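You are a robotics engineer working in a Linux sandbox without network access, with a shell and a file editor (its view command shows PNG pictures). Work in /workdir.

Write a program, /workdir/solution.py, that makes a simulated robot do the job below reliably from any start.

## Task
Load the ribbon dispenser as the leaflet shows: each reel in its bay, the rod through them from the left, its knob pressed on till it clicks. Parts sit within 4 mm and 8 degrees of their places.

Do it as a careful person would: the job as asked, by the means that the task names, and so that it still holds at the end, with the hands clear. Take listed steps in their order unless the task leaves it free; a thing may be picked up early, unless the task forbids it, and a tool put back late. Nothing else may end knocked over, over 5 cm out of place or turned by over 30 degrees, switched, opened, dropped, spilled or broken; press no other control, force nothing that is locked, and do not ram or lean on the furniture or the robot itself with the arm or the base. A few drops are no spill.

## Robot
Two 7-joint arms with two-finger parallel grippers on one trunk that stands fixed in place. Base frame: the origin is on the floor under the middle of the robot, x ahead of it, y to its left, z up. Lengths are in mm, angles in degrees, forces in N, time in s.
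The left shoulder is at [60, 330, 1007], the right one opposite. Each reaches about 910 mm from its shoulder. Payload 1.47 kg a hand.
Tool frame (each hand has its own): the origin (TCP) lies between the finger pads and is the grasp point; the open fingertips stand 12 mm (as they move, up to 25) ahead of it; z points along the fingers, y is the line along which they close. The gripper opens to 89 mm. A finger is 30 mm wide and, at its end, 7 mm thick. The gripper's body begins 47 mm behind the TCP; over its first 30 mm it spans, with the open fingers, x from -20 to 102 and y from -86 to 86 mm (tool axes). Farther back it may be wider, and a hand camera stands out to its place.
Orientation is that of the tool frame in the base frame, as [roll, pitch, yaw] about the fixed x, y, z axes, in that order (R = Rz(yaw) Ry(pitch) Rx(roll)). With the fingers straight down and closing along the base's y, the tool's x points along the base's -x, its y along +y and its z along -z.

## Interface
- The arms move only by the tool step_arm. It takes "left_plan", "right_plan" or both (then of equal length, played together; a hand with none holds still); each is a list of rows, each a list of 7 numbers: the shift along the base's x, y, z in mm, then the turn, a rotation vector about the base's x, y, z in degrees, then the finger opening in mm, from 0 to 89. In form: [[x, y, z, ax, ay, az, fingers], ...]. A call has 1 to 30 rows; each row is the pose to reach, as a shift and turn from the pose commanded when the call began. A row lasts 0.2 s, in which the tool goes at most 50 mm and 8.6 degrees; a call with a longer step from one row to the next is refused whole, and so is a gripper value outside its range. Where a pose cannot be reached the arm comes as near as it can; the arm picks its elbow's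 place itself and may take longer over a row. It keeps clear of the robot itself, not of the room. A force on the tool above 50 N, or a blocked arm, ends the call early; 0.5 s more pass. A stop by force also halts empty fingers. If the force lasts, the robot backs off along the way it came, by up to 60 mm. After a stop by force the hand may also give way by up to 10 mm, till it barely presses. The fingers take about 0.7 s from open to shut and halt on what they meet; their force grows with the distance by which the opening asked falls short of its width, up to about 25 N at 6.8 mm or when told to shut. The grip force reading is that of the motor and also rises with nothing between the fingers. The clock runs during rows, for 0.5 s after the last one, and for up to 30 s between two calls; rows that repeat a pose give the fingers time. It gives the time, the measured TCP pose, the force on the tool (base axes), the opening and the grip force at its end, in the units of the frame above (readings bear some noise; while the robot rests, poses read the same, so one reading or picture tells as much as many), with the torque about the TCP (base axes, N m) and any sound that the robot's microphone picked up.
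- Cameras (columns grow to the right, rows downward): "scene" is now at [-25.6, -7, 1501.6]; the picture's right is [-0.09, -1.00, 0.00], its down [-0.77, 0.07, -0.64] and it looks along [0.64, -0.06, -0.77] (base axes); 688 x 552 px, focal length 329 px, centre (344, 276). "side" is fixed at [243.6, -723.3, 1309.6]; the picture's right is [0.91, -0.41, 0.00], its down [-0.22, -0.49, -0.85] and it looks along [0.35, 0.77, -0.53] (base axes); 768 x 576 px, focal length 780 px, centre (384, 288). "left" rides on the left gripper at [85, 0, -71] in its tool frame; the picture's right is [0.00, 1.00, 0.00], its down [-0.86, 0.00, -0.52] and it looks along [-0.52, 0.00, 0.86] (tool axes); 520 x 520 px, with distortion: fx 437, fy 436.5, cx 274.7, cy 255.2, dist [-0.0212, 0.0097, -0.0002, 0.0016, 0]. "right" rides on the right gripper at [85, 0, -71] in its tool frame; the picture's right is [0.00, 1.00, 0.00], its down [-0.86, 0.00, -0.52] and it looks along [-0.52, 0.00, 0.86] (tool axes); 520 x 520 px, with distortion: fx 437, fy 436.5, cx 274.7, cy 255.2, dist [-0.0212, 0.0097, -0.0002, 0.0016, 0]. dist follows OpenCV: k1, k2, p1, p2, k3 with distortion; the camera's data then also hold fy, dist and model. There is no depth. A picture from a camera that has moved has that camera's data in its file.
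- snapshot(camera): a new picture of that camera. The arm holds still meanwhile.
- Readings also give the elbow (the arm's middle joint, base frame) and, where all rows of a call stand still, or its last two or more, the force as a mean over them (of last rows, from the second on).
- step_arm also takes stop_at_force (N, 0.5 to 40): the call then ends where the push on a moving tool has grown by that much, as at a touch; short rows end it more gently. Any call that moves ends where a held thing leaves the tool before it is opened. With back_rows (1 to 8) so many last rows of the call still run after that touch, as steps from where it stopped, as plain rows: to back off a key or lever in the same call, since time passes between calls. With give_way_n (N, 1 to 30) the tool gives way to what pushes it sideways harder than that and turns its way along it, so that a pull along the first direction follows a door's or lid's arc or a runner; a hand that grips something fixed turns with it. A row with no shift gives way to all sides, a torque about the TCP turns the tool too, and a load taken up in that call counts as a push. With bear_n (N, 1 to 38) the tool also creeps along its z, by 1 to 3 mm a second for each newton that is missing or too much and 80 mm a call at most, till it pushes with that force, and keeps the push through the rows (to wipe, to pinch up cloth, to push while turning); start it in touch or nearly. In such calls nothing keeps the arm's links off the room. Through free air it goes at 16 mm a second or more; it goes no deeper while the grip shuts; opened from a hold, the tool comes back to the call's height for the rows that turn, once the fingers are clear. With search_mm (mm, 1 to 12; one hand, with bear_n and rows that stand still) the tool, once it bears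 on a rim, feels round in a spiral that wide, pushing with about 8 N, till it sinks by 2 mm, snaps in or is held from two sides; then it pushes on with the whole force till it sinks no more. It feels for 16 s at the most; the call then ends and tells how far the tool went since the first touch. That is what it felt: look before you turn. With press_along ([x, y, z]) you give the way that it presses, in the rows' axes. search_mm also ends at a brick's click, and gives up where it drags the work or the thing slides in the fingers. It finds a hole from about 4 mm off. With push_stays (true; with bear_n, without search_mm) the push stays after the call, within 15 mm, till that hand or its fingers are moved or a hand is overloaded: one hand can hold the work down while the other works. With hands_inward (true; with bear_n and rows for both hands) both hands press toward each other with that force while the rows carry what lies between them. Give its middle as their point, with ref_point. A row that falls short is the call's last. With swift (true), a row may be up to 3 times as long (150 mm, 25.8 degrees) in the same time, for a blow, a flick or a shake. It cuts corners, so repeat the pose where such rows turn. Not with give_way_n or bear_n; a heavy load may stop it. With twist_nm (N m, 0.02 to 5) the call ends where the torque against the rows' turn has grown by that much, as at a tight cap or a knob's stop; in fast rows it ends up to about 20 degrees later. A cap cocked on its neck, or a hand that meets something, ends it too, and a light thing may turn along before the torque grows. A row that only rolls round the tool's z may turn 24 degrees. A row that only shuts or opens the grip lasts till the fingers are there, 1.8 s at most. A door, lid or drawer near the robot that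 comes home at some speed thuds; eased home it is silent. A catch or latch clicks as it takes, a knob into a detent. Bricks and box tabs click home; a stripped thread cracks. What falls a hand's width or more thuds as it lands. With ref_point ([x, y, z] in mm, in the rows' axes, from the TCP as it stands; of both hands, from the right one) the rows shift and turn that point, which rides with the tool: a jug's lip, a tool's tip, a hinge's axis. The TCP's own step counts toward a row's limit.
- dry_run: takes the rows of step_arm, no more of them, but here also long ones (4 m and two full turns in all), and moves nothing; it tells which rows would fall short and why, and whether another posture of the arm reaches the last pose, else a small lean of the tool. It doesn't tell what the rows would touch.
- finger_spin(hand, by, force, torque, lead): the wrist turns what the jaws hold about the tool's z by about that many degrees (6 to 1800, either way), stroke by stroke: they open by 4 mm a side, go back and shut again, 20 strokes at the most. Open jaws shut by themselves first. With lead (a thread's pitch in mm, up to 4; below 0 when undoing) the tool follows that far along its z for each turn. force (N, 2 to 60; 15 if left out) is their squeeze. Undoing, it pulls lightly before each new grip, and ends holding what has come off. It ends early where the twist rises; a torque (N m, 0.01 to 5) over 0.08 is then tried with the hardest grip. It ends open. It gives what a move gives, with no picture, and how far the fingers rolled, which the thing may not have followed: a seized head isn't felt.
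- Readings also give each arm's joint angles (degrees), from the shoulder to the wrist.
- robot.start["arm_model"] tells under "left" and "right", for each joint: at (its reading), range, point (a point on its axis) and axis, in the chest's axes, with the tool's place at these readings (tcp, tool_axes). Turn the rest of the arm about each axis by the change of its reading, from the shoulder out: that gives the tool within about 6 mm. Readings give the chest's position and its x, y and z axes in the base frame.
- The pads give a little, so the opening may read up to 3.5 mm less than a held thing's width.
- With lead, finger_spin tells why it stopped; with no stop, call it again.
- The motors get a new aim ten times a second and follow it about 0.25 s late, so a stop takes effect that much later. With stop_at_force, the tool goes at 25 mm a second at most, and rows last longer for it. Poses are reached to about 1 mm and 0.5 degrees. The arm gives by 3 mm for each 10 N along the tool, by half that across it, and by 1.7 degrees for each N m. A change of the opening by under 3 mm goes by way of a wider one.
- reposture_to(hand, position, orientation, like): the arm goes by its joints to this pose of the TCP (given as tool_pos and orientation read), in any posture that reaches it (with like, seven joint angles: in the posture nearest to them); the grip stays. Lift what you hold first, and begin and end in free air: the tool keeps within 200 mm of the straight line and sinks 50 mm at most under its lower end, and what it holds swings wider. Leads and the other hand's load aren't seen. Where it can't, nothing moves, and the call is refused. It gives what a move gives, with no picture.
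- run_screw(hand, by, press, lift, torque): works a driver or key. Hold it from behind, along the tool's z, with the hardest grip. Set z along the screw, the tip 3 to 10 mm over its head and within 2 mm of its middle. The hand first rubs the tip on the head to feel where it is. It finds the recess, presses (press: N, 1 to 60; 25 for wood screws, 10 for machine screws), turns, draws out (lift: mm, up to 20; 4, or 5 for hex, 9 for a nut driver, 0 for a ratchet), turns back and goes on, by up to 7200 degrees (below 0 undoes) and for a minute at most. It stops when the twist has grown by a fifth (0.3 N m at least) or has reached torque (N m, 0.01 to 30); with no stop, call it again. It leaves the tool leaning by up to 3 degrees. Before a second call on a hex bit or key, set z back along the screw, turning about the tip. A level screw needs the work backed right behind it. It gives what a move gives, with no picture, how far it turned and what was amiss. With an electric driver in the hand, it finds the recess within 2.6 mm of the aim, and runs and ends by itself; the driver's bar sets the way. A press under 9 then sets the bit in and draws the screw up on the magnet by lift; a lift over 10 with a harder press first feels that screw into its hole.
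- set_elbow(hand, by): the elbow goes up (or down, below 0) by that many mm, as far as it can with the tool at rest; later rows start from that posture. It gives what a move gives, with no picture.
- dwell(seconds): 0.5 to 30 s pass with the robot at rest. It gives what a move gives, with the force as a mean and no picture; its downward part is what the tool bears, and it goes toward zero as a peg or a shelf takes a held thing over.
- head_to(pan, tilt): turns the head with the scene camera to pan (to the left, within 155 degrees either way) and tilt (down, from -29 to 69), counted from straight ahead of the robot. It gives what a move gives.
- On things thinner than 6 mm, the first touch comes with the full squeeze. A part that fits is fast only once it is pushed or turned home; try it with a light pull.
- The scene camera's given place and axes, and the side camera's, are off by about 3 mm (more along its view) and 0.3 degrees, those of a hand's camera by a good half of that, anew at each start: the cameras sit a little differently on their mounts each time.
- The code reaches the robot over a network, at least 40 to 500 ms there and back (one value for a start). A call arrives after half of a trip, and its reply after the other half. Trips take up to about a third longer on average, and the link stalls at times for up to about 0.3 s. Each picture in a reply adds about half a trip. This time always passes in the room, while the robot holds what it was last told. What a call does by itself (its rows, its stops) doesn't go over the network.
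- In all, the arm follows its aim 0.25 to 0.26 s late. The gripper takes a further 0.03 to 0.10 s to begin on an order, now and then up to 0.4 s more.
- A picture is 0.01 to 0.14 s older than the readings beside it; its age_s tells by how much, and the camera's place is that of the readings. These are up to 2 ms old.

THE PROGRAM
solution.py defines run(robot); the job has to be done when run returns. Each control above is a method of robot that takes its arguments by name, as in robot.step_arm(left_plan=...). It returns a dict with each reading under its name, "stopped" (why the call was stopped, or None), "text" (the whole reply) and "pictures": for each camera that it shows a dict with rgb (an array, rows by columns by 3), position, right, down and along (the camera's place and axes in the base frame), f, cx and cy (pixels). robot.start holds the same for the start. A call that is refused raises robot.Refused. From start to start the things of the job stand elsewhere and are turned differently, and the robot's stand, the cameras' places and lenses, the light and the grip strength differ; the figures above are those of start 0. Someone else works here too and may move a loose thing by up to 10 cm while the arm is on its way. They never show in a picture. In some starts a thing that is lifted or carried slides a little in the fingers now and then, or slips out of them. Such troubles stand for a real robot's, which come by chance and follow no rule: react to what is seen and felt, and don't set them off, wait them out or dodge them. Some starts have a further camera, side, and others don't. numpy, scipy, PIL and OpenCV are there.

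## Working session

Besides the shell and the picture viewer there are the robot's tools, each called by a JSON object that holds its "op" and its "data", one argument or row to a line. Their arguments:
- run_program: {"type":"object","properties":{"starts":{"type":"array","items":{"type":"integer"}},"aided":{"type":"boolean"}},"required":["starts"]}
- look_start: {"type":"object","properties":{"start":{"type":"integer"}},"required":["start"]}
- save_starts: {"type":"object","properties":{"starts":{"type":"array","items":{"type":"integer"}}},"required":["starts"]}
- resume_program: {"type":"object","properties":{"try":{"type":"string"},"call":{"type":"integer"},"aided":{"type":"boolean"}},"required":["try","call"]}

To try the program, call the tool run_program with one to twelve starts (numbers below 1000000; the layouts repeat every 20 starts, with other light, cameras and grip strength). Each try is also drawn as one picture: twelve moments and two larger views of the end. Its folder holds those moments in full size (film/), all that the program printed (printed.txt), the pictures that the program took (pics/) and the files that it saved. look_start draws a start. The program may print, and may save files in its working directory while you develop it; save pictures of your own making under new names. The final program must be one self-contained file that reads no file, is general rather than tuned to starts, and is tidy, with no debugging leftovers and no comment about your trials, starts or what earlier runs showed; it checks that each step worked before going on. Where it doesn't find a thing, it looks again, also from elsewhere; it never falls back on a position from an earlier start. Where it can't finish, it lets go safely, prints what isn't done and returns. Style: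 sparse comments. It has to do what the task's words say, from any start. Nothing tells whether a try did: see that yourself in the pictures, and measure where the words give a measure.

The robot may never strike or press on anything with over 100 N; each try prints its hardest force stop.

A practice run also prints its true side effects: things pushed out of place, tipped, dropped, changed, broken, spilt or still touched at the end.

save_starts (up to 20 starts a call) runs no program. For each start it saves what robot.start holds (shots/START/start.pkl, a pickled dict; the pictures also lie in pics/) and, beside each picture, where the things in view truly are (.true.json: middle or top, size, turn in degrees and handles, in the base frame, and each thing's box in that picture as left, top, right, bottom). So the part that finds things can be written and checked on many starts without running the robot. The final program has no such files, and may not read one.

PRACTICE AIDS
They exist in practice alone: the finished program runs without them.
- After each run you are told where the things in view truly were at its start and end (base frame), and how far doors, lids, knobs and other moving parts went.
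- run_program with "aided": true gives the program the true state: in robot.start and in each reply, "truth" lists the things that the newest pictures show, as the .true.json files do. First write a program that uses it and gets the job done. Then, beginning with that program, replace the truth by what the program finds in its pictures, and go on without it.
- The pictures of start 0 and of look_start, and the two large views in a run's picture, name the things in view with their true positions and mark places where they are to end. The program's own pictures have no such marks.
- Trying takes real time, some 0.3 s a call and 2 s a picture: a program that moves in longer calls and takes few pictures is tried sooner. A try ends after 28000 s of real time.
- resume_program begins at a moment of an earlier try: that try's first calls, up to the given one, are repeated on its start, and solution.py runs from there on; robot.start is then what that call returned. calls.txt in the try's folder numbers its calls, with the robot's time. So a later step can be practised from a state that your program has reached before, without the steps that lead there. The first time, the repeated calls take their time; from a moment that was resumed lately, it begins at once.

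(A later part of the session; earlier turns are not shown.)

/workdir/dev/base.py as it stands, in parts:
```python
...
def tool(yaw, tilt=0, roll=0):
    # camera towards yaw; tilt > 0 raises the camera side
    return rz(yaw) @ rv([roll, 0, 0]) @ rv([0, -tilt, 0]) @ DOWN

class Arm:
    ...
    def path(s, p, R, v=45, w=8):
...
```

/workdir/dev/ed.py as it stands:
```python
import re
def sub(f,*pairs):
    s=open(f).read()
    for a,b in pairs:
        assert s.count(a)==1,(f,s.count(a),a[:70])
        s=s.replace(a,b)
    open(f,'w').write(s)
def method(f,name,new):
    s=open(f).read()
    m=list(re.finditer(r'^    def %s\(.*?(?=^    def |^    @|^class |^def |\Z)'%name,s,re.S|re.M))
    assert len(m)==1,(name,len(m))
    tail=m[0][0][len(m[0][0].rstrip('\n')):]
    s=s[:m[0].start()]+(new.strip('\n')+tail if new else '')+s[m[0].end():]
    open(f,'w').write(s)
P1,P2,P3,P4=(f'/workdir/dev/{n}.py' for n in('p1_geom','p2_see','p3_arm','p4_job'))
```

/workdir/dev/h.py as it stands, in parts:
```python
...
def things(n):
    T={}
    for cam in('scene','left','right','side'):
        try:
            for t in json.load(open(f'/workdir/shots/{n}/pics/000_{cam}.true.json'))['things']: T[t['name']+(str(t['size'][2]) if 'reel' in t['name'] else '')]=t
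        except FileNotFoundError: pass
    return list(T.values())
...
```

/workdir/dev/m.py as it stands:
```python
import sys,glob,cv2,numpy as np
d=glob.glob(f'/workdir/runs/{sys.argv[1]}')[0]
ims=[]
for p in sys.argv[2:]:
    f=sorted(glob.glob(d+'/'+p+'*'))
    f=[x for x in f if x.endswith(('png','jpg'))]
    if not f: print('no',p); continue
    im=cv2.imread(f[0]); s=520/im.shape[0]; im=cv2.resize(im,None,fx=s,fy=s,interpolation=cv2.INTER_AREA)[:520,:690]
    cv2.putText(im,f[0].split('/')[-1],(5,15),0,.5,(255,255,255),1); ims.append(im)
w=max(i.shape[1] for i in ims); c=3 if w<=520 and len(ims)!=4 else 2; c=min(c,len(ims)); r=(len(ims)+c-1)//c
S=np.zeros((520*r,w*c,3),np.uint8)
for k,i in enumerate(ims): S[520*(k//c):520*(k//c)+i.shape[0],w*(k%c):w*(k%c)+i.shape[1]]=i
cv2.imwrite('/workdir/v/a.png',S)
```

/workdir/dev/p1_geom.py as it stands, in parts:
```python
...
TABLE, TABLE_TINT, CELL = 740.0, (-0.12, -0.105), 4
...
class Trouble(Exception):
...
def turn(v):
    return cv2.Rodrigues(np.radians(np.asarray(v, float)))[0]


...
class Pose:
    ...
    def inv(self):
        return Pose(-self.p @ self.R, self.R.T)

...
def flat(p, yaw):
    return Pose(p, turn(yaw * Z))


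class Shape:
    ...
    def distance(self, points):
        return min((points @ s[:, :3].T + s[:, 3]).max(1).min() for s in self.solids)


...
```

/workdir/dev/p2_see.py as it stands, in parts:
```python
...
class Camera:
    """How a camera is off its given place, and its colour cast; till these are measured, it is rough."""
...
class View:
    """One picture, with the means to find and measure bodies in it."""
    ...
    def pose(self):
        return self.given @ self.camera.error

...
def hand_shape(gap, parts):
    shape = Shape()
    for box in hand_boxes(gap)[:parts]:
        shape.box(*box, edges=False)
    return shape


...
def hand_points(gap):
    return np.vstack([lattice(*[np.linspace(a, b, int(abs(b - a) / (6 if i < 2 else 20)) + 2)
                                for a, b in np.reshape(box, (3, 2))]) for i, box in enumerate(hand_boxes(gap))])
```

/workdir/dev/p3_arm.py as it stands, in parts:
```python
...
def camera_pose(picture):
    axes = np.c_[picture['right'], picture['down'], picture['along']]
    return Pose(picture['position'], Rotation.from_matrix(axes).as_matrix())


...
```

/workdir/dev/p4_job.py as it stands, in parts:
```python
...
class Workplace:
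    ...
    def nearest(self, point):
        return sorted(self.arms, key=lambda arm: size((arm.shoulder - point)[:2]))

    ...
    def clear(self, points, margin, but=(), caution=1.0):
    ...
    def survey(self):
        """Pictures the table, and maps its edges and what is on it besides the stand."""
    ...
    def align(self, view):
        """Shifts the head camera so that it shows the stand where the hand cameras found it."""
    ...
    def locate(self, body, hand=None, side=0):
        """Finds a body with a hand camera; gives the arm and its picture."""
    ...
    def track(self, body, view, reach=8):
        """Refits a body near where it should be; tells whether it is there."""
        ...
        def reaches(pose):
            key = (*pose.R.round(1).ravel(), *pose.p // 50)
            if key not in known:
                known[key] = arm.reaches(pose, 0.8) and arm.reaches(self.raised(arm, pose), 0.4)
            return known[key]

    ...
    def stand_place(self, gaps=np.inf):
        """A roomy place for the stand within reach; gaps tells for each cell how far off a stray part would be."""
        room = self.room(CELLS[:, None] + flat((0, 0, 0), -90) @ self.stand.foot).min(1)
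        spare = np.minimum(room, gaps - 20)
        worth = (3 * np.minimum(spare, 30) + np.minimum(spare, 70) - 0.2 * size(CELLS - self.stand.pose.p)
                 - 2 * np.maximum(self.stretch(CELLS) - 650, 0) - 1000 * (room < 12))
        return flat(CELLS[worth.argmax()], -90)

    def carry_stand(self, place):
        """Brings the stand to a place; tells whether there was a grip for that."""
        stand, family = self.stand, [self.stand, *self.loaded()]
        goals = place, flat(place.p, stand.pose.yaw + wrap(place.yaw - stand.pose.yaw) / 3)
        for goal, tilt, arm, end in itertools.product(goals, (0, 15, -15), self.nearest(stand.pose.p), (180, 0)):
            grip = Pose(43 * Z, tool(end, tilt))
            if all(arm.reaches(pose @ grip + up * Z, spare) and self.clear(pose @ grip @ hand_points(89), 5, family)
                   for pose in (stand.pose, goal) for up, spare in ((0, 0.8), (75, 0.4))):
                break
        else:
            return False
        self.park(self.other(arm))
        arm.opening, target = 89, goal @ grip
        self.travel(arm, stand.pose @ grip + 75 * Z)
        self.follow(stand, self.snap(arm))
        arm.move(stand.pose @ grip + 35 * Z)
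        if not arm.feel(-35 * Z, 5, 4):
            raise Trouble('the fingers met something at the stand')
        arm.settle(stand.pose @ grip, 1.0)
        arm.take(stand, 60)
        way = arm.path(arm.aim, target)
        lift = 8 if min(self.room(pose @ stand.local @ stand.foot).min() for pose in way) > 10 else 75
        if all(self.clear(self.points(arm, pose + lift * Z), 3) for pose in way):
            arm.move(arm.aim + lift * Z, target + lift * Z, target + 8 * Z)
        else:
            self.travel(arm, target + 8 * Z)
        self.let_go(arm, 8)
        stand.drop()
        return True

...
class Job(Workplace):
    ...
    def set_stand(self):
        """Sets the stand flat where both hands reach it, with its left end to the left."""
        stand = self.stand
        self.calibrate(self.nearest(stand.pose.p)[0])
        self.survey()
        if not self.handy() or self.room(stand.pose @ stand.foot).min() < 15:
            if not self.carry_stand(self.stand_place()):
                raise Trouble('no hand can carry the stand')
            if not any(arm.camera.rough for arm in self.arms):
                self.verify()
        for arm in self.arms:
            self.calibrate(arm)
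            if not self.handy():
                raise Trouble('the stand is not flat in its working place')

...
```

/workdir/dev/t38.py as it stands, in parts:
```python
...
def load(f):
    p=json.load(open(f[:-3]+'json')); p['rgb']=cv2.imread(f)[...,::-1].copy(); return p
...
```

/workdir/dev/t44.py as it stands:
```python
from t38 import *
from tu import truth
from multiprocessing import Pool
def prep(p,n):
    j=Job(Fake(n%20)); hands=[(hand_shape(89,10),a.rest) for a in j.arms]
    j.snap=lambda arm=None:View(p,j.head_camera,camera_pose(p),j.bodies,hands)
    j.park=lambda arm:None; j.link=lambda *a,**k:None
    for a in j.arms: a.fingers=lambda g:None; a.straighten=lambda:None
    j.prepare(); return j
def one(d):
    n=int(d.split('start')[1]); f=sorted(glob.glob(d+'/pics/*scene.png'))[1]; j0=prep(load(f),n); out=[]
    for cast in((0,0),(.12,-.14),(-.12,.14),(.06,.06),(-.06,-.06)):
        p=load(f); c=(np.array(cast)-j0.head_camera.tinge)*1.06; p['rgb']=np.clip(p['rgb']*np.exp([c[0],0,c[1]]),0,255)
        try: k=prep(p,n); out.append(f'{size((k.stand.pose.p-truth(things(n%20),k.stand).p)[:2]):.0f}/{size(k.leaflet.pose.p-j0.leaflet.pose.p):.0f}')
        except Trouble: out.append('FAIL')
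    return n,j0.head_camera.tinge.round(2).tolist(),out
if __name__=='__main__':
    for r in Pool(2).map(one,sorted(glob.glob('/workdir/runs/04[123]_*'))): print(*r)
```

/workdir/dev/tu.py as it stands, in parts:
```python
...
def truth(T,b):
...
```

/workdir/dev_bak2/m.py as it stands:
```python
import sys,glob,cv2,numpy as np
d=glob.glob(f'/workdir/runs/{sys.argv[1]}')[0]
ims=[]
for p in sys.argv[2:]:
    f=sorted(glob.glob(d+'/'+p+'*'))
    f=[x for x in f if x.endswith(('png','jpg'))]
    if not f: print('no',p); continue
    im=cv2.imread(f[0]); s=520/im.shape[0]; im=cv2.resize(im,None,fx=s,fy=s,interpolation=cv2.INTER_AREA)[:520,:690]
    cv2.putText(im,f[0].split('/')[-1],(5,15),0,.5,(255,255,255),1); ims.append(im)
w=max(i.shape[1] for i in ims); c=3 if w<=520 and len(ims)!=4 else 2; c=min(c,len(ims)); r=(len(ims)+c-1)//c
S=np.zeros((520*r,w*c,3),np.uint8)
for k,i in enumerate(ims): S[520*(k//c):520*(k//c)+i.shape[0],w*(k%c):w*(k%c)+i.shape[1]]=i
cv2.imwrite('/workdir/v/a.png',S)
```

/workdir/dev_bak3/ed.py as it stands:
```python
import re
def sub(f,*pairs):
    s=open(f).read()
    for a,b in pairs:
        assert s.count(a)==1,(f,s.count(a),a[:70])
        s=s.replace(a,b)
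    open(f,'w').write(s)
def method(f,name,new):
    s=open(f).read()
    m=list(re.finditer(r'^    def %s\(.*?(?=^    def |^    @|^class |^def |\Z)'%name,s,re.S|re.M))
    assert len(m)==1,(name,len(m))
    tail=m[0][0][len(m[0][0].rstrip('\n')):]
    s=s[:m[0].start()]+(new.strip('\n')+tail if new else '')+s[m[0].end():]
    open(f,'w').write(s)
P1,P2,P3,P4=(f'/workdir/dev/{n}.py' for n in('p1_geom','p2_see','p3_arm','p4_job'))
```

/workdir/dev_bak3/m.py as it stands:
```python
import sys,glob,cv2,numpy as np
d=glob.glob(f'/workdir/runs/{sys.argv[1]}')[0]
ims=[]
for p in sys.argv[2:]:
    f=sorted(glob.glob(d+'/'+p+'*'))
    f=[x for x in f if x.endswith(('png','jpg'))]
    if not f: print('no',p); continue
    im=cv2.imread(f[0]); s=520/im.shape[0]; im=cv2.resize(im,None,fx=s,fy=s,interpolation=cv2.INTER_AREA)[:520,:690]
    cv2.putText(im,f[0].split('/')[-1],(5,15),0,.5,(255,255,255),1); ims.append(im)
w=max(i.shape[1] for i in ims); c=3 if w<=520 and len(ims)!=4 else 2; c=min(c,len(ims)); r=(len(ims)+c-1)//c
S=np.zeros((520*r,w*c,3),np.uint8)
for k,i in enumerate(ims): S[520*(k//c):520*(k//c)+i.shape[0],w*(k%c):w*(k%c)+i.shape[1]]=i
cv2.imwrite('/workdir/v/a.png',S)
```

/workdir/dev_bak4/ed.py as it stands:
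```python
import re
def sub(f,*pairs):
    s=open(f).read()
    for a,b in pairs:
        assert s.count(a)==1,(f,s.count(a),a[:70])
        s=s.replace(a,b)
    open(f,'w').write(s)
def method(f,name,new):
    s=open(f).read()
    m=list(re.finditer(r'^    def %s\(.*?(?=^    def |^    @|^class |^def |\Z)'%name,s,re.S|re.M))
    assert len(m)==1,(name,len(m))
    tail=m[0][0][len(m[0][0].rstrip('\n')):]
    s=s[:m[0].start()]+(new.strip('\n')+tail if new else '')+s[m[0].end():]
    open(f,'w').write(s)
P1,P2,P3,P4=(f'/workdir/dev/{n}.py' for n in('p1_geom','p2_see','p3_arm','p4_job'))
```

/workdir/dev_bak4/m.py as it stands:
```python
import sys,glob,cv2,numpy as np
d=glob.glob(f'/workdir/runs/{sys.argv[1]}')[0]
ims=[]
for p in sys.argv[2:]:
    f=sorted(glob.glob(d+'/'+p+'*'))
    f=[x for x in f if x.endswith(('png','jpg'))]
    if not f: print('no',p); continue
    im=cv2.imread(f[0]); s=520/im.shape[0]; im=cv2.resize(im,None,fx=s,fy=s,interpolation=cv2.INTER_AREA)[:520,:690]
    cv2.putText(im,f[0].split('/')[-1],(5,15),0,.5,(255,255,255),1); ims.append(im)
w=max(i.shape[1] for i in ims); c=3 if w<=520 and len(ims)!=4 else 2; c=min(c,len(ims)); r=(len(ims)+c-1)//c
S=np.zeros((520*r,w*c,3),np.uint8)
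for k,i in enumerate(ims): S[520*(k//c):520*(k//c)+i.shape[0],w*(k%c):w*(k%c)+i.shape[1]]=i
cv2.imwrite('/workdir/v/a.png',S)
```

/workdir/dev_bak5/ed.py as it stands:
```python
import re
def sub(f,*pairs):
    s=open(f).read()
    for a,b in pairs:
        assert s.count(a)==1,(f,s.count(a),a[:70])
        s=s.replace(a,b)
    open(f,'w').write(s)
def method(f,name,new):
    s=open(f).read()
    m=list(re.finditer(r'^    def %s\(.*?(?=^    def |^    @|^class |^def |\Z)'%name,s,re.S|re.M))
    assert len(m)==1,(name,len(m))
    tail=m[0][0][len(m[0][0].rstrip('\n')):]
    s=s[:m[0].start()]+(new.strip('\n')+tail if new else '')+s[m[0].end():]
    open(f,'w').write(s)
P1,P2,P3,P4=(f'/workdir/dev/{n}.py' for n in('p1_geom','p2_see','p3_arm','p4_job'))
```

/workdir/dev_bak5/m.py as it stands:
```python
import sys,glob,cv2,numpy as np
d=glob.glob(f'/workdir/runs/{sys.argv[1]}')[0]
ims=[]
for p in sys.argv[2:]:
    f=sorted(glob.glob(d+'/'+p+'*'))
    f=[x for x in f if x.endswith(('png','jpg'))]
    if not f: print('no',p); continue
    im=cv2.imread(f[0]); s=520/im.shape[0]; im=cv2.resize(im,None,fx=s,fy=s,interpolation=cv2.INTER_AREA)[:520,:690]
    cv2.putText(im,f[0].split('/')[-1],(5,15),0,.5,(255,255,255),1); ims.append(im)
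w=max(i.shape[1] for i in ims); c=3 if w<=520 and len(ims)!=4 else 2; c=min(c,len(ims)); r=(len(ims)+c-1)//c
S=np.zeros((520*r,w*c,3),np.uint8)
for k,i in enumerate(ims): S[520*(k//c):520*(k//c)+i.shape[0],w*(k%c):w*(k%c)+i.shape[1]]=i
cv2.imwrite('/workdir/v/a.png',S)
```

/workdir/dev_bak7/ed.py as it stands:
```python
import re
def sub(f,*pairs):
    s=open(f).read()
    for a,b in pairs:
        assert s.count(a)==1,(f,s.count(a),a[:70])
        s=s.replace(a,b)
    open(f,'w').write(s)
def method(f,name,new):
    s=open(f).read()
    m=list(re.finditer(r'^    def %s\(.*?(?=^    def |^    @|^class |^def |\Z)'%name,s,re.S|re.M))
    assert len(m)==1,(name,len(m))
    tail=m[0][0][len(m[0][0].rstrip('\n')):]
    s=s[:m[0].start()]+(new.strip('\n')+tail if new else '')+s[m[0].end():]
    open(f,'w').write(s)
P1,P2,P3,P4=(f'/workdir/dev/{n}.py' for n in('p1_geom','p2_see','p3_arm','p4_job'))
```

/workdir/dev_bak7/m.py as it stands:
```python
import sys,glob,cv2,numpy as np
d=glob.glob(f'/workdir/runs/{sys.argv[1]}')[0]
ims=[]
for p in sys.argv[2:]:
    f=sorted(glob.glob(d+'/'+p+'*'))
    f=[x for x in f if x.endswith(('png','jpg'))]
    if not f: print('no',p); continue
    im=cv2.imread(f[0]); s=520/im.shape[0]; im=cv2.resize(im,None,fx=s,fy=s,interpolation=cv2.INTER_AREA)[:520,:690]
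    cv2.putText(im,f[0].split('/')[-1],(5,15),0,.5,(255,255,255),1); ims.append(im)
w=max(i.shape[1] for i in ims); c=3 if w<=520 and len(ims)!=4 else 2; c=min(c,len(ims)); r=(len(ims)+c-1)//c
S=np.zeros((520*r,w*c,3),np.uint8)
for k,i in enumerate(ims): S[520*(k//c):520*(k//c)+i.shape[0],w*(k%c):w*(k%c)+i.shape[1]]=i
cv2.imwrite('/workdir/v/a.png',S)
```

{"op": "run_program", "data": {
  "starts": [8010,8011,8012,8013,8014,8015,8016,8017,8018,8019]
}}

```text
start 8010: the program ran to its end; ended at 620 s after 298 calls; force stops 0; side effects: none; picture: runs/050_start8010/film.png
truly, at the start (base frame, mm): ribbon dispenser stand middle [695.0, -80.0, 774.0], turned 13.0 degrees; satin ribbon reel middle [699.0, -277.0, 777.0], turned -172.0 degrees; satin ribbon reel middle [631.0, -287.0, 777.0], turned -172.0 degrees; satin ribbon reel middle [756.0, -270.0, 777.0], turned -172.0 degrees; dispenser rod middle [663.0, 158.0, 766.0], turned -47.0 degrees; rod knob middle [724.0, 124.0, 764.0], turned 98.0 degrees; spool cradle middle [687.0, -279.0, 752.0], turned 8.0 degrees; rod rest middle [691.0, 160.0, 753.0], turned -79.0 degrees; letter peg middle [520.0, 480.0, 767.0], turned -90.0 degrees
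truly, at the end (base frame, mm): ribbon dispenser stand middle [626.0, -36.0, 774.0], turned -90.0 degrees; satin ribbon reel middle [626.0, -3.0, 789.0], turned -180.0 degrees; satin ribbon reel middle [626.0, -33.0, 789.0], turned -180.0 degrees; satin ribbon reel middle [626.0, -68.0, 789.0], turned -180.0 degrees; dispenser rod middle [626.0, -33.0, 791.0], turned -180.0 degrees; rod knob middle [626.0, -105.0, 791.0], turned -180.0 degrees; letter peg middle [520.0, 480.0, 767.0], turned -90.0 degrees; letter peg middle [575.0, 480.0, 767.0], turned -90.0 degrees; letter rack middle [575.0, 480.0, 750.0], turned -90.0 degrees; letter peg middle [630.0, 480.0, 767.0], turned -90.0 degrees; peg holder middle [575.0, 665.0, 758.0], turned -90.0 degrees
The dispenser is loaded.

start 8011: the program ran to its end; ended at 692 s after 316 calls; force stops 0; side effects: none; picture: runs/050_start8011/film.png
truly, at the start (base frame, mm): ribbon dispenser stand middle [575.0, -163.0, 774.0], turned -32.0 degrees; satin ribbon reel middle [585.0, -344.0, 777.0], turned 175.0 degrees; satin ribbon reel middle [516.0, -338.0, 777.0], turned 175.0 degrees; satin ribbon reel middle [642.0, -349.0, 777.0], turned 175.0 degrees; dispenser rod middle [558.0, 178.0, 766.0], turned -56.0 degrees; rod knob middle [613.0, 134.0, 764.0], turned 89.0 degrees; spool cradle middle [573.0, -343.0, 752.0], turned -5.0 degrees; rod rest middle [586.0, 175.0, 753.0], turned -89.0 degrees; letter peg middle [420.0, 430.0, 767.0], turned -90.0 degrees; letter peg middle [475.0, 430.0, 767.0], turned -90.0 degrees; leaflet middle [794.0, -95.0, 873.0], turned -90.0 degrees; letter peg middle [530.0, 430.0, 767.0], turned -90.0 degrees; letter rack middle [475.0, 430.0, 750.0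], turned -90.0 degrees
truly, at the end (base frame, mm): ribbon dispenser stand middle [571.0, -71.0, 774.0], turned -90.0 degrees; satin ribbon reel middle [571.0, -37.0, 789.0], turned 0.0 degrees; satin ribbon reel middle [571.0, -67.0, 789.0], turned 0.0 degrees; satin ribbon reel middle [571.0, -102.0, 789.0], turned 0.0 degrees; dispenser rod middle [571.0, -68.0, 791.0], turned 0.0 degrees; rod knob middle [571.0, -139.0, 791.0], turned 180.0 degrees; letter peg middle [420.0, 430.0, 767.0], turned -90.0 degrees; letter peg middle [475.0, 430.0, 767.0], turned -90.0 degrees; letter rack middle [475.0, 430.0, 750.0], turned -90.0 degrees; letter peg middle [530.0, 430.0, 767.0], turned -90.0 degrees; peg holder middle [475.0, 615.0, 758.0], turned -90.0 degrees; spool cradle middle [573.0, -342.0, 752.0], turned -5.0 degrees; stamp handle middle [575.0, 615.0, 790.0], turned -90.0 degrees; handle rest middle [575.0, 615.0, 749.0], turned -90.0 degrees
The dispenser is loaded.

start 8012: the program ran to its end; ended at 777 s after 356 calls; force stops 0; side effects: none; picture: runs/050_start8012/film.png
truly, at the start (base frame, mm): ribbon dispenser stand middle [585.0, -148.0, 774.0], turned -56.0 degrees; satin ribbon reel middle [644.0, -370.0, 777.0], turned 156.0 degrees; satin ribbon reel middle [581.0, -342.0, 777.0], turned 156.0 degrees; satin ribbon reel middle [696.0, -393.0, 777.0], turned 156.0 degrees; dispenser rod middle [634.0, 132.0, 766.0], turned -44.0 degrees; rod knob middle [697.0, 101.0, 764.0], turned 101.0 degrees; spool cradle middle [633.0, -365.0, 752.0], turned -24.0 degrees; letter peg middle [470.0, 380.0, 767.0], turned -90.0 degrees
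truly, at the end (base frame, mm): ribbon dispenser stand middle [583.0, -55.0, 774.0], turned -90.0 degrees; satin ribbon reel middle [583.0, -21.0, 789.0], turned -180.0 degrees; satin ribbon reel middle [583.0, -52.0, 789.0], turned -180.0 degrees; satin ribbon reel middle [583.0, -86.0, 789.0], turned -180.0 degrees; dispenser rod middle [583.0, -52.0, 791.0], turned -180.0 degrees; rod knob middle [583.0, -123.0, 791.0], turned -180.0 degrees; letter peg middle [470.0, 380.0, 767.0], turned -90.0 degrees; letter peg middle [525.0, 380.0, 767.0], turned -90.0 degrees; letter rack middle [525.0, 380.0, 750.0], turned -90.0 degrees; peg holder middle [525.0, 565.0, 758.0], turned -90.0 degrees; letter peg middle [580.0, 380.0, 767.0], turned -90.0 degrees; stamp handle middle [625.0, 565.0, 790.0], turned -90.0 degrees; spool cradle middle [633.0, -364.0, 752.0], turned -24.0 degrees; handle rest middle [625.0, 565.0, 749.0], turned -90.0 degrees; letter peg middle [470.0, 750.0, 767.0], turned -90.0 degrees; letter peg middle [525.0, 750.0, 767.0], turned -90.0 degrees
While pressing the knob on: the knob is not where it was.
While pressing the knob on: the knob slipped out of the fingers.
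The dispenser is loaded.

start 8013: the program ran to its end; ended at 620 s after 331 calls; force stops 0; side effects: none; picture: runs/050_start8013/film.png
truly, at the start (base frame, mm): ribbon dispenser stand middle [621.0, -88.0, 774.0], turned -155.0 degrees; satin ribbon reel middle [645.0, -273.0, 777.0], turned -173.0 degrees; satin ribbon reel middle [577.0, -282.0, 777.0], turned -173.0 degrees; satin ribbon reel middle [702.0, -266.0, 777.0], turned -173.0 degrees; dispenser rod middle [603.0, 193.0, 766.0], turned -66.0 degrees; rod knob middle [650.0, 140.0, 764.0], turned 79.0 degrees; rod rest middle [630.0, 185.0, 753.0], turned -98.0 degrees; spool cradle middle [634.0, -274.0, 752.0], turned 7.0 degrees; letter peg middle [470.0, 480.0, 767.0], turned -90.0 degrees; letter peg middle [525.0, 480.0, 767.0], turned -90.0 degrees
truly, at the end (base frame, mm): ribbon dispenser stand middle [602.0, -32.0, 774.0], turned -90.0 degrees; satin ribbon reel middle [602.0, 2.0, 789.0], turned 0.0 degrees; satin ribbon reel middle [602.0, -28.0, 789.0], turned 0.0 degrees; satin ribbon reel middle [602.0, -63.0, 789.0], turned 0.0 degrees; dispenser rod middle [602.0, -29.0, 791.0], turned 0.0 degrees; rod knob middle [602.0, -100.0, 791.0], turned 0.0 degrees; letter peg middle [470.0, 480.0, 767.0], turned -90.0 degrees; letter peg middle [525.0, 480.0, 767.0], turned -90.0 degrees; letter rack middle [525.0, 480.0, 750.0], turned -90.0 degrees; letter peg middle [580.0, 480.0, 767.0], turned -90.0 degrees; peg holder middle [525.0, 665.0, 758.0], turned -90.0 degrees; spool cradle middle [634.0, -275.0, 752.0], turned 7.0 degrees; stamp handle middle [625.0, 665.0, 790.0], turned -90.0 degrees
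While loading the pink reel: the pink reel slipped out of the fingers.
The dispenser is loaded.

start 8014: the program ran to its end; ended at 366 s after 155 calls; force stops 0; side effects: none; picture: runs/050_start8014/film.png
truly, at the start (base frame, mm): ribbon dispenser stand middle [600.0, -90.0, 774.0], turned 111.0 degrees; satin ribbon reel middle [628.0, -339.0, 777.0], turned -173.0 degrees; satin ribbon reel middle [560.0, -348.0, 777.0], turned -173.0 degrees; satin ribbon reel middle [685.0, -332.0, 777.0], turned -173.0 degrees; dispenser rod middle [613.0, 206.0, 766.0], turned -73.0 degrees; rod knob middle [653.0, 149.0, 764.0], turned 72.0 degrees; spool cradle middle [616.0, -340.0, 752.0], turned 7.0 degrees; rod rest middle [639.0, 195.0, 753.0], turned -105.0 degrees
truly, at the end (base frame, mm): ribbon dispenser stand middle [678.0, -83.0, 774.0], turned -90.0 degrees; satin ribbon reel middle [562.0, -164.0, 749.0], turned -26.0 degrees; satin ribbon reel middle [560.0, -347.0, 777.0], turned 98.0 degrees; satin ribbon reel middle [685.0, -331.0, 777.0], turned 97.0 degrees; dispenser rod middle [613.0, 206.0, 766.0], turned -73.0 degrees; rod knob middle [653.0, 149.0, 764.0], turned 72.0 degrees; letter peg middle [470.0, 430.0, 767.0], turned -90.0 degrees; letter peg middle [525.0, 430.0, 767.0], turned -90.0 degrees; letter rack middle [525.0, 430.0, 750.0], turned -90.0 degrees; letter peg middle [580.0, 430.0, 767.0], turned -90.0 degrees; peg holder middle [525.0, 615.0, 758.0], turned -90.0 degrees; spool cradle middle [616.0, -340.0, 752.0], turned 7.0 degrees; stamp handle middle [625.0, 615.0, 790.0], turned -90.0 degrees; handle rest middle [625.0, 615.0, 749.0], turned -90.0 degrees
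While loading the red reel: the red reel slipped out of the fingers.
While setting the stand: no hand can carry the stand.
While setting the stand: no hand can carry the stand.
While setting the stand: no hand can carry the stand.
While setting the stand: no hand can carry the stand.
While setting the stand: no hand can carry the stand.
While setting the stand: no hand can carry the stand.
While setting the stand: no hand can carry the stand.
While setting the stand: no hand can carry the stand.
While setting the stand: no hand can carry the stand.
While setting the stand: no hand can carry the stand.
Stopped, since no hand can carry the stand. Not done: setting the stand, loading the red reel, loading the pink reel, loading the purple reel, threading the rod, pressing the knob on.

start 8015: the program ran to its end; ended at 507 s after 278 calls; force stops 0; side effects: none; picture: runs/050_start8015/film.png
truly, at the start (base frame, mm): ribbon dispenser stand middle [592.0, -157.0, 774.0], turned 121.0 degrees; satin ribbon reel middle [598.0, -328.0, 777.0], turned -169.0 degrees; satin ribbon reel middle [530.0, -342.0, 777.0], turned -169.0 degrees; satin ribbon reel middle [654.0, -317.0, 777.0], turned -169.0 degrees; dispenser rod middle [534.0, 192.0, 766.0], turned -74.0 degrees; rod knob middle [572.0, 134.0, 764.0], turned 70.0 degrees; rod rest middle [559.0, 180.0, 753.0], turned -107.0 degrees; spool cradle middle [586.0, -330.0, 752.0], turned 11.0 degrees; letter peg middle [475.0, 430.0, 767.0], turned -90.0 degrees; letter peg middle [420.0, 430.0, 767.0], turned -90.0 degrees; leaflet middle [794.0, -95.0, 873.0], turned -90.0 degrees; letter peg middle [530.0, 430.0, 767.0], turned -90.0 degrees; letter rack middle [475.0, 430.0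, 750.0], turned -90.0 degrees
truly, at the end (base frame, mm): ribbon dispenser stand middle [570.0, -71.0, 774.0], turned -90.0 degrees; satin ribbon reel middle [570.0, -37.0, 789.0], turned 0.0 degrees; satin ribbon reel middle [570.0, -67.0, 789.0], turned 0.0 degrees; satin ribbon reel middle [570.0, -102.0, 789.0], turned 0.0 degrees; dispenser rod middle [570.0, -68.0, 791.0], turned 0.0 degrees; rod knob middle [570.0, -139.0, 791.0], turned 180.0 degrees; letter peg middle [420.0, 430.0, 767.0], turned -90.0 degrees; letter peg middle [475.0, 430.0, 767.0], turned -90.0 degrees; letter rack middle [475.0, 430.0, 750.0], turned -90.0 degrees; letter peg middle [530.0, 430.0, 767.0], turned -90.0 degrees; peg holder middle [475.0, 615.0, 758.0], turned -90.0 degrees; stamp handle middle [575.0, 615.0, 790.0], turned -90.0 degrees; spool cradle middle [586.0, -331.0, 752.0], turned 11.0 degrees; handle rest middle [575.0, 615.0, 749.0], turned -90.0 degrees; rod rest middle [560.0, 180.0, 753.0], turned -107.0 degrees
The dispenser is loaded.

start 8016: the program ran to its end; ended at 901 s after 458 calls; force stops 0; side effects: none; picture: runs/050_start8016/film.png
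truly, at the start (base frame, mm): ribbon dispenser stand middle [677.0, -28.0, 774.0], turned -53.0 degrees; satin ribbon reel middle [684.0, -276.0, 777.0], turned -158.0 degrees; satin ribbon reel middle [620.0, -301.0, 777.0], turned -158.0 degrees; satin ribbon reel middle [737.0, -255.0, 777.0], turned -158.0 degrees; dispenser rod middle [658.0, 244.0, 766.0], turned -61.0 degrees; rod knob middle [709.0, 196.0, 764.0], turned 84.0 degrees; rod rest middle [685.0, 239.0, 753.0], turned -93.0 degrees
truly, at the end (base frame, mm): ribbon dispenser stand middle [635.0, 1.0, 774.0], turned -90.0 degrees; satin ribbon reel middle [635.0, 35.0, 789.0], turned 0.0 degrees; satin ribbon reel middle [635.0, 5.0, 789.0], turned 0.0 degrees; satin ribbon reel middle [635.0, -30.0, 789.0], turned 0.0 degrees; dispenser rod middle [635.0, 4.0, 791.0], turned 0.0 degrees; rod knob middle [635.0, -67.0, 791.0], turned 180.0 degrees; letter peg middle [520.0, 480.0, 767.0], turned -90.0 degrees; letter peg middle [575.0, 480.0, 767.0], turned -90.0 degrees; letter rack middle [575.0, 480.0, 750.0], turned -90.0 degrees; letter peg middle [630.0, 480.0, 767.0], turned -90.0 degrees; peg holder middle [575.0, 665.0, 758.0], turned -90.0 degrees
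While pressing the knob on: the knob slipped out of the fingers.
While pressing the knob on: the knob slipped out of the fingers.
While pressing the knob on: the fingers met something at the knob.
The dispenser is loaded.

start 8017: the program ran to its end; ended at 632 s after 344 calls; force stops 0; side effects: none; picture: runs/050_start8017/film.png
truly, at the start (base frame, mm): ribbon dispenser stand middle [574.0, -118.0, 774.0], turned -44.0 degrees; satin ribbon reel middle [583.0, -342.0, 777.0], turned 149.0 degrees; satin ribbon reel middle [524.0, -307.0, 777.0], turned 149.0 degrees; satin ribbon reel middle [632.0, -372.0, 777.0], turned 149.0 degrees; dispenser rod middle [549.0, 189.0, 766.0], turned -55.0 degrees; rod knob middle [604.0, 147.0, 764.0], turned 90.0 degrees; rod rest middle [577.0, 187.0, 753.0], turned -88.0 degrees; spool cradle middle [573.0, -336.0, 752.0], turned -31.0 degrees
truly, at the end (base frame, mm): ribbon dispenser stand middle [573.0, -66.0, 774.0], turned -90.0 degrees; satin ribbon reel middle [574.0, -32.0, 789.0], turned 0.0 degrees; satin ribbon reel middle [573.0, -63.0, 789.0], turned 180.0 degrees; satin ribbon reel middle [573.0, -97.0, 789.0], turned 0.0 degrees; dispenser rod middle [574.0, -63.0, 791.0], turned 0.0 degrees; rod knob middle [573.0, -134.0, 791.0], turned 0.0 degrees; letter peg middle [420.0, 430.0, 767.0], turned -90.0 degrees; letter peg middle [475.0, 430.0, 767.0], turned -90.0 degrees; letter rack middle [475.0, 430.0, 750.0], turned -90.0 degrees; letter peg middle [530.0, 430.0, 767.0], turned -90.0 degrees; peg holder middle [475.0, 615.0, 758.0], turned -90.0 degrees; spool cradle middle [574.0, -336.0, 752.0], turned -31.0 degrees; stamp handle middle [575.0, 615.0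, 790.0], turned -90.0 degrees; handle rest middle [575.0, 615.0, 749.0], turned -90.0 degrees; rod rest middle [577.0, 187.0, 753.0], turned -88.0 degrees
While loading the pink reel: the pink reel slipped out of the fingers.
The dispenser is loaded.

start 8018: the program ran to its end; ended at 606 s after 312 calls; force stops 0; side effects: none; picture: runs/050_start8018/film.png
truly, at the start (base frame, mm): ribbon dispenser stand middle [671.0, 1.0, 774.0], turned -18.0 degrees; satin ribbon reel middle [694.0, -227.0, 777.0], turned -156.0 degrees; satin ribbon reel middle [630.0, -254.0, 777.0], turned -156.0 degrees; satin ribbon reel middle [746.0, -204.0, 777.0], turned -156.0 degrees; dispenser rod middle [605.0, 190.0, 766.0], turned -62.0 degrees; rod knob middle [655.0, 141.0, 764.0], turned 83.0 degrees; rod rest middle [633.0, 184.0, 753.0], turned -95.0 degrees; spool cradle middle [683.0, -231.0, 752.0], turned 24.0 degrees
truly, at the end (base frame, mm): ribbon dispenser stand middle [630.0, -9.0, 774.0], turned -90.0 degrees; satin ribbon reel middle [630.0, 25.0, 789.0], turned 180.0 degrees; satin ribbon reel middle [630.0, -6.0, 789.0], turned 180.0 degrees; satin ribbon reel middle [630.0, -40.0, 789.0], turned 180.0 degrees; dispenser rod middle [630.0, -6.0, 791.0], turned -180.0 degrees; rod knob middle [630.0, -77.0, 791.0], turned 180.0 degrees; letter peg middle [520.0, 480.0, 767.0], turned -90.0 degrees; letter peg middle [575.0, 480.0, 767.0], turned -90.0 degrees; letter rack middle [575.0, 480.0, 750.0], turned -90.0 degrees; letter peg middle [630.0, 480.0, 767.0], turned -90.0 degrees; peg holder middle [575.0, 665.0, 758.0], turned -90.0 degrees
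The dispenser is loaded.

start 8019: the program ran to its end; ended at 896 s after 384 calls; force stops 0; side effects: none; picture: runs/050_start8019/film.png
truly, at the start (base frame, mm): ribbon dispenser stand middle [699.0, -42.0, 774.0], turned -136.0 degrees; satin ribbon reel middle [750.0, -219.0, 777.0], turned -180.0 degrees; satin ribbon reel middle [681.0, -220.0, 777.0], turned -180.0 degrees; satin ribbon reel middle [807.0, -219.0, 777.0], turned -180.0 degrees; dispenser rod middle [730.0, 205.0, 766.0], turned -70.0 degrees; rod knob middle [772.0, 149.0, 764.0], turned 74.0 degrees; letter peg middle [570.0, 530.0, 767.0], turned -90.0 degrees; peg holder middle [625.0, 715.0, 758.0], turned -90.0 degrees; letter peg middle [625.0, 530.0, 767.0], turned -90.0 degrees; letter rack middle [625.0, 530.0, 750.0], turned -90.0 degrees; letter peg middle [570.0, 900.0, 767.0], turned -90.0 degrees; stamp handle middle [725.0, 715.0, 790.0], turned -90.0 degrees; letter peg middle [680.0, 530.0, 767.0], turned -90.0 degrees; letter peg middle [625.0, 900.0, 767.0], turned -90.0 degrees; handle rest middle [725.0, 715.0, 749.0], turned -90.0 degrees; letter rack middle [625.0, 900.0, 750.0], turned -90.0 degrees
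truly, at the end (base frame, mm): ribbon dispenser stand middle [678.0, 0.0, 774.0], turned -90.0 degrees; satin ribbon reel middle [677.0, 34.0, 789.0], turned 0.0 degrees; satin ribbon reel middle [677.0, 3.0, 789.0], turned 0.0 degrees; satin ribbon reel middle [678.0, -31.0, 789.0], turned 0.0 degrees; dispenser rod middle [678.0, 3.0, 791.0], turned 0.0 degrees; rod knob middle [678.0, -68.0, 791.0], turned 0.0 degrees; letter peg middle [570.0, 530.0, 767.0], turned -90.0 degrees; letter peg middle [625.0, 530.0, 767.0], turned -90.0 degrees; letter rack middle [625.0, 530.0, 750.0], turned -90.0 degrees; letter peg middle [680.0, 530.0, 767.0], turned -90.0 degrees
The dispenser is loaded.
```

```bash
cd /workdir; python - <<'E'
import cv2,glob,numpy as np,os
F=sorted(glob.glob('runs/050_start8014/pics/*scene.png'))
ims=[]
for f in F[2:6]:
    im=cv2.resize(cv2.imread(f)[150:330,230:490],None,fx=2.5,fy=2.5,interpolation=cv2.INTER_CUBIC); cv2.putText(im,os.path.basename(f),(5,20),0,0.6,(0,255,255),2); ims.append(im)
cv2.imwrite('v/a.png',np.vstack([np.hstack(ims[i:i+2]) for i in (0,2)]))
E
cd dev; cat > t54.py <<'E'
from t44 import *
D='/workdir/runs/050_start8014/pics/'; F=sorted(glob.glob(D+'*scene.png')); k=prep(load(F[1]),14); s=k.stand
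print('leaflet',k.leaflet.pose.p,k.leaflet.pose.yaw)
if __name__=='__main__':
  for x in (660,670,680,690,700):
    s.pose=flat((x,-83,TABLE),-90)
    print(x,[(gap,lean,round(k.leaflet.shape.distance(k.leaflet.pose.inv()@(s.pose@Pose(43*Z,turn(lean*X)@tool(0))@hand_points(gap))))) for gap in(89,72) for lean in(0,10)],[a.reaches(s.pose@Pose(43*Z,tool(e)),0.8) for a in k.arms for e in(0,180)])
E
python t54.py
```

```text
leaflet [751.57 -90.8  740.  ] -90.11057353027824
660 [(89, 0, 41), (89, 10, 53), (72, 0, 45), (72, 10, 56)] [False, False, np.True_, np.True_]
670 [(89, 0, 32), (89, 10, 44), (72, 0, 36), (72, 10, 47)] [False, False, np.True_, np.True_]
680 [(89, 0, 23), (89, 10, 36), (72, 0, 27), (72, 10, 38)] [False, False, np.True_, np.True_]
690 [(89, 0, 14), (89, 10, 27), (72, 0, 19), (72, 10, 30)] [False, False, np.True_, np.True_]
700 [(89, 0, 5), (89, 10, 18), (72, 0, 10), (72, 10, 21)] [False, False, np.True_, np.True_]
```

View /workdir/v/a.png

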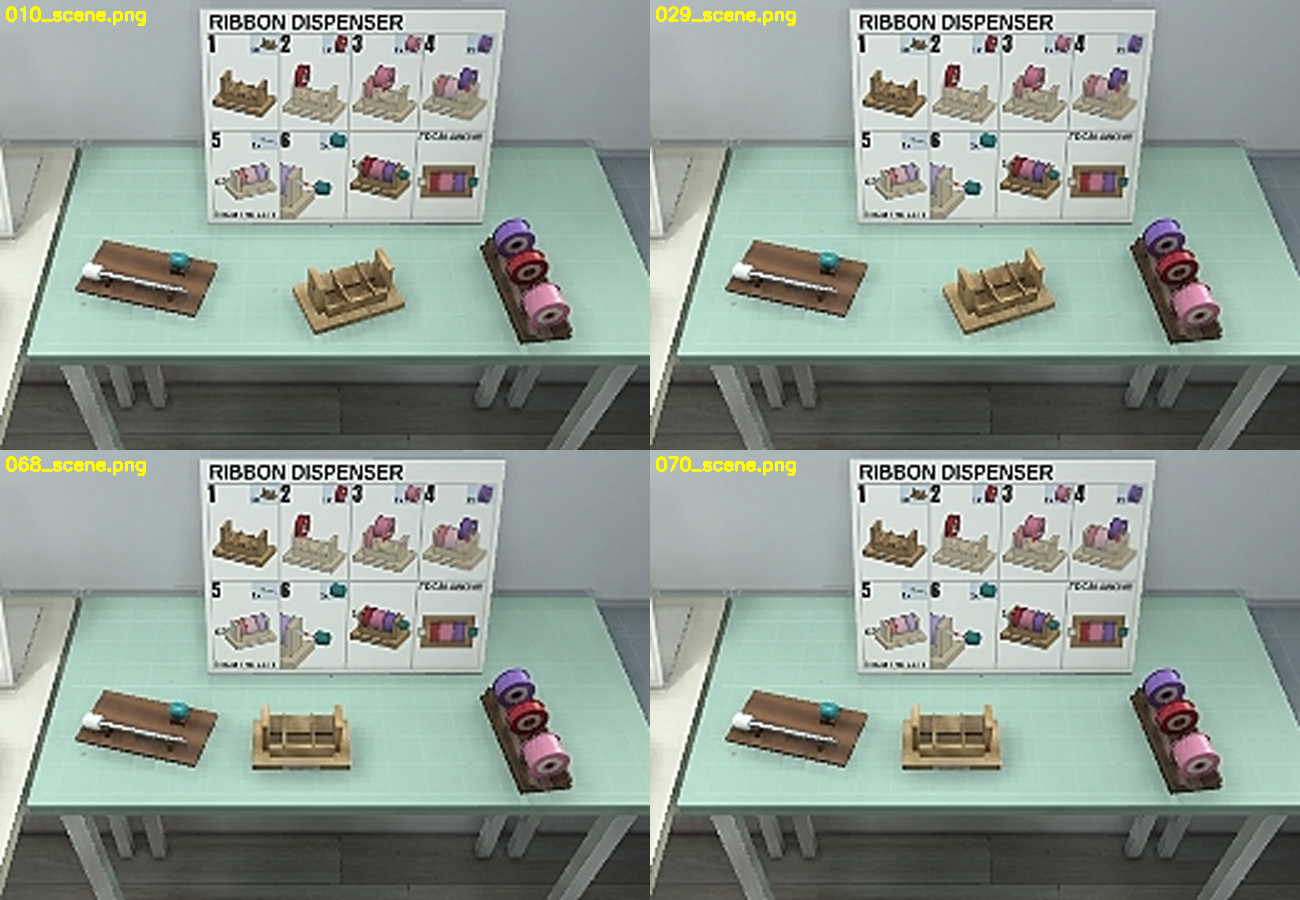

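```bash
cd /workdir/dev; ls ../runs/050_start8014/pics | grep png | sed -n '17,30p' | tr '\n' ' '; cat > t55.py <<'E'
from t54 import *
p=load(F[-1]); hands=[(hand_shape(89,10),a.rest) for a in k.arms]
k.snap=lambda arm=None:View(p,k.head_camera,camera_pose(p),k.bodies,hands)
s.pose=flat((678,-83,TABLE),-90); k.left.camera=Camera(); k.survey(); g=k.stand_place(); print('goal',g.p)
red=k.reels[0]
for y in(-120,-150,-180,-210):
    red.pose=flat((610,y,792),-130)
    print(y,[k.clear(P@Pose(43*Z,tool(e))@hand_points(89),5,[s]) for P in(s.pose,g) for e in(0,180)],[k.right.reaches(P@Pose(43*Z,tool(e))+u*Z,sp) for P in(s.pose,g) for e in(0,180) for u,sp in((0,.8),(75,.4))])
E
python t55.py; cd ..; python dev/m.py 050_start8014 $(ls runs/050_start8014/pics | grep png | sed -n '19,24p' | sed 's/^/pics\//')
```

```text
068_scene.png 070_scene.png 073_right.png 077_right.png 096_right.png 099_right.png 103_scene.png 108_right.png 112_scene.png 117_right.png 121_scene.png 126_right.png 130_scene.png 135_right.png leaflet [751.57 -90.8  740.  ] -90.11057353027824
goal [610. -16. 740.]
-120 [False, False, np.True_, np.True_] [np.True_, np.True_, np.True_, np.True_, np.True_, np.True_, np.True_, np.True_]
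-150 [np.True_, np.True_, np.True_, np.True_] [np.True_, np.True_, np.True_, np.True_, np.True_, np.True_, np.True_, np.True_]
-180 [np.True_, np.True_, np.True_, np.True_] [np.True_, np.True_, np.True_, np.True_, np.True_, np.True_, np.True_, np.True_]
-210 [np.True_, np.True_, np.True_, np.True_] [np.True_, np.True_, np.True_, np.True_, np.True_, np.True_, np.True_, np.True_]
```

View /workdir/v/a.png

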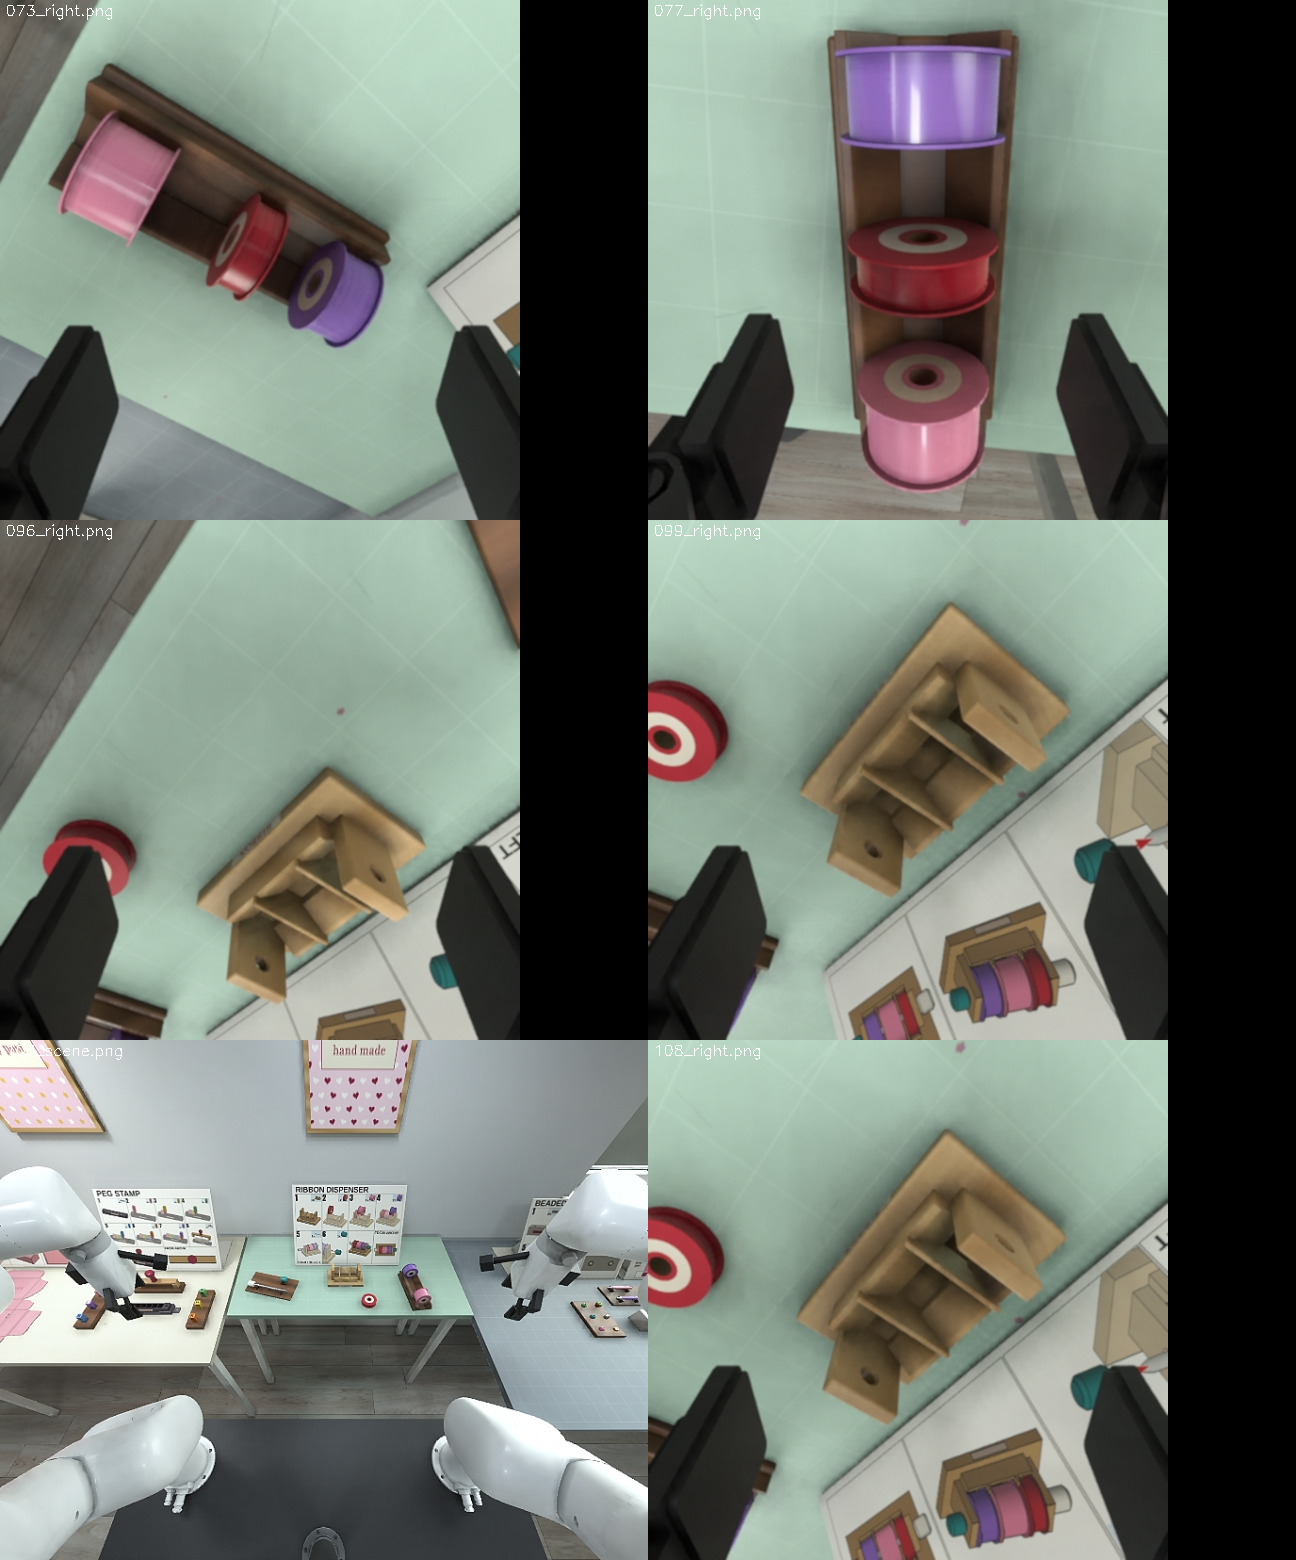

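```bash
cd /workdir/dev; python - <<'E'
from ed import *
sub(P4,('''        for goal, tilt, arm, end in itertools.product(goals, (0, 15, -15), self.nearest(stand.pose.p), (180, 0)):
            grip = Pose(43 * Z, tool(end, tilt))
            if all(arm.reaches(pose @ grip + up * Z, spare) and self.clear(pose @ grip @ hand_points(89), 5, family)
''','''        for (opening, caution, shift), goal, tilt, arm, end in itertools.product(
                ((89, 1, 0), (76, 0.2, 0), (76, 0.2, 22), (76, 0.2, -22)), goals, (0, 15, -15),
                self.nearest(stand.pose.p), (180, 0)):
            grip, hand = Pose((shift, 0, 43), tool(end, tilt)), hand_points(opening)
            if all(arm.reaches(pose @ grip + up * Z, spare) and self.clear(pose @ grip @ hand, 5, family, caution)
'''),
('arm.opening, target = 89, goal @ grip','arm.opening, target = opening, goal @ grip'),
('''                raise Trouble('no hand can carry the stand')
''','''                for part in (*self.reels, self.rod, self.knob):
                    if part.local and not part.carrier:
                        self.locate(part)
                raise Trouble('no hand can carry the stand')
'''))
E
cat > t56.py <<'E'
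from t44 import *
cv2.setNumThreads(1)
def one(d):
    n=int(d.split('start')[1]); f=sorted(glob.glob(d+'/pics/*scene.png'))[1]; k=prep(load(f),n); v=k.overview; s=k.stand
    T=things(n%20); s.pose=truth(T,s); L=[t for t in T if t['name']=='leaflet' and abs(t['centre'][1])<250]
    if not L: return None
    t=flat((*L[0]['centre'][:2],TABLE),L[0]['yaw'])@(0,-97.5,0)
    a=k.leaflet.pose.p-t; k.align(v); ok=k.track(k.leaflet,v,5)
    return n,a[:2],ok,(k.leaflet.pose.p-t)[:2]
if __name__=='__main__':
    R=[r for r in Pool(2).map(one,sorted(glob.glob('/workdir/runs/04[3458]_*')+glob.glob('/workdir/runs/050_*'))) if r]
    print(len(R),sum(r[2] for r in R))
    for i in(1,3): A=np.array([r[i] for r in R]); print(A.mean(0),A.std(0),np.abs(A).max(0))
E
python t56.py
```

```text
15 15
[8.35 0.05] [7.29 4.05] [26.66  9.56]
[ 6.47 -0.46] [5.96 2.66] [18.11  7.16]
```

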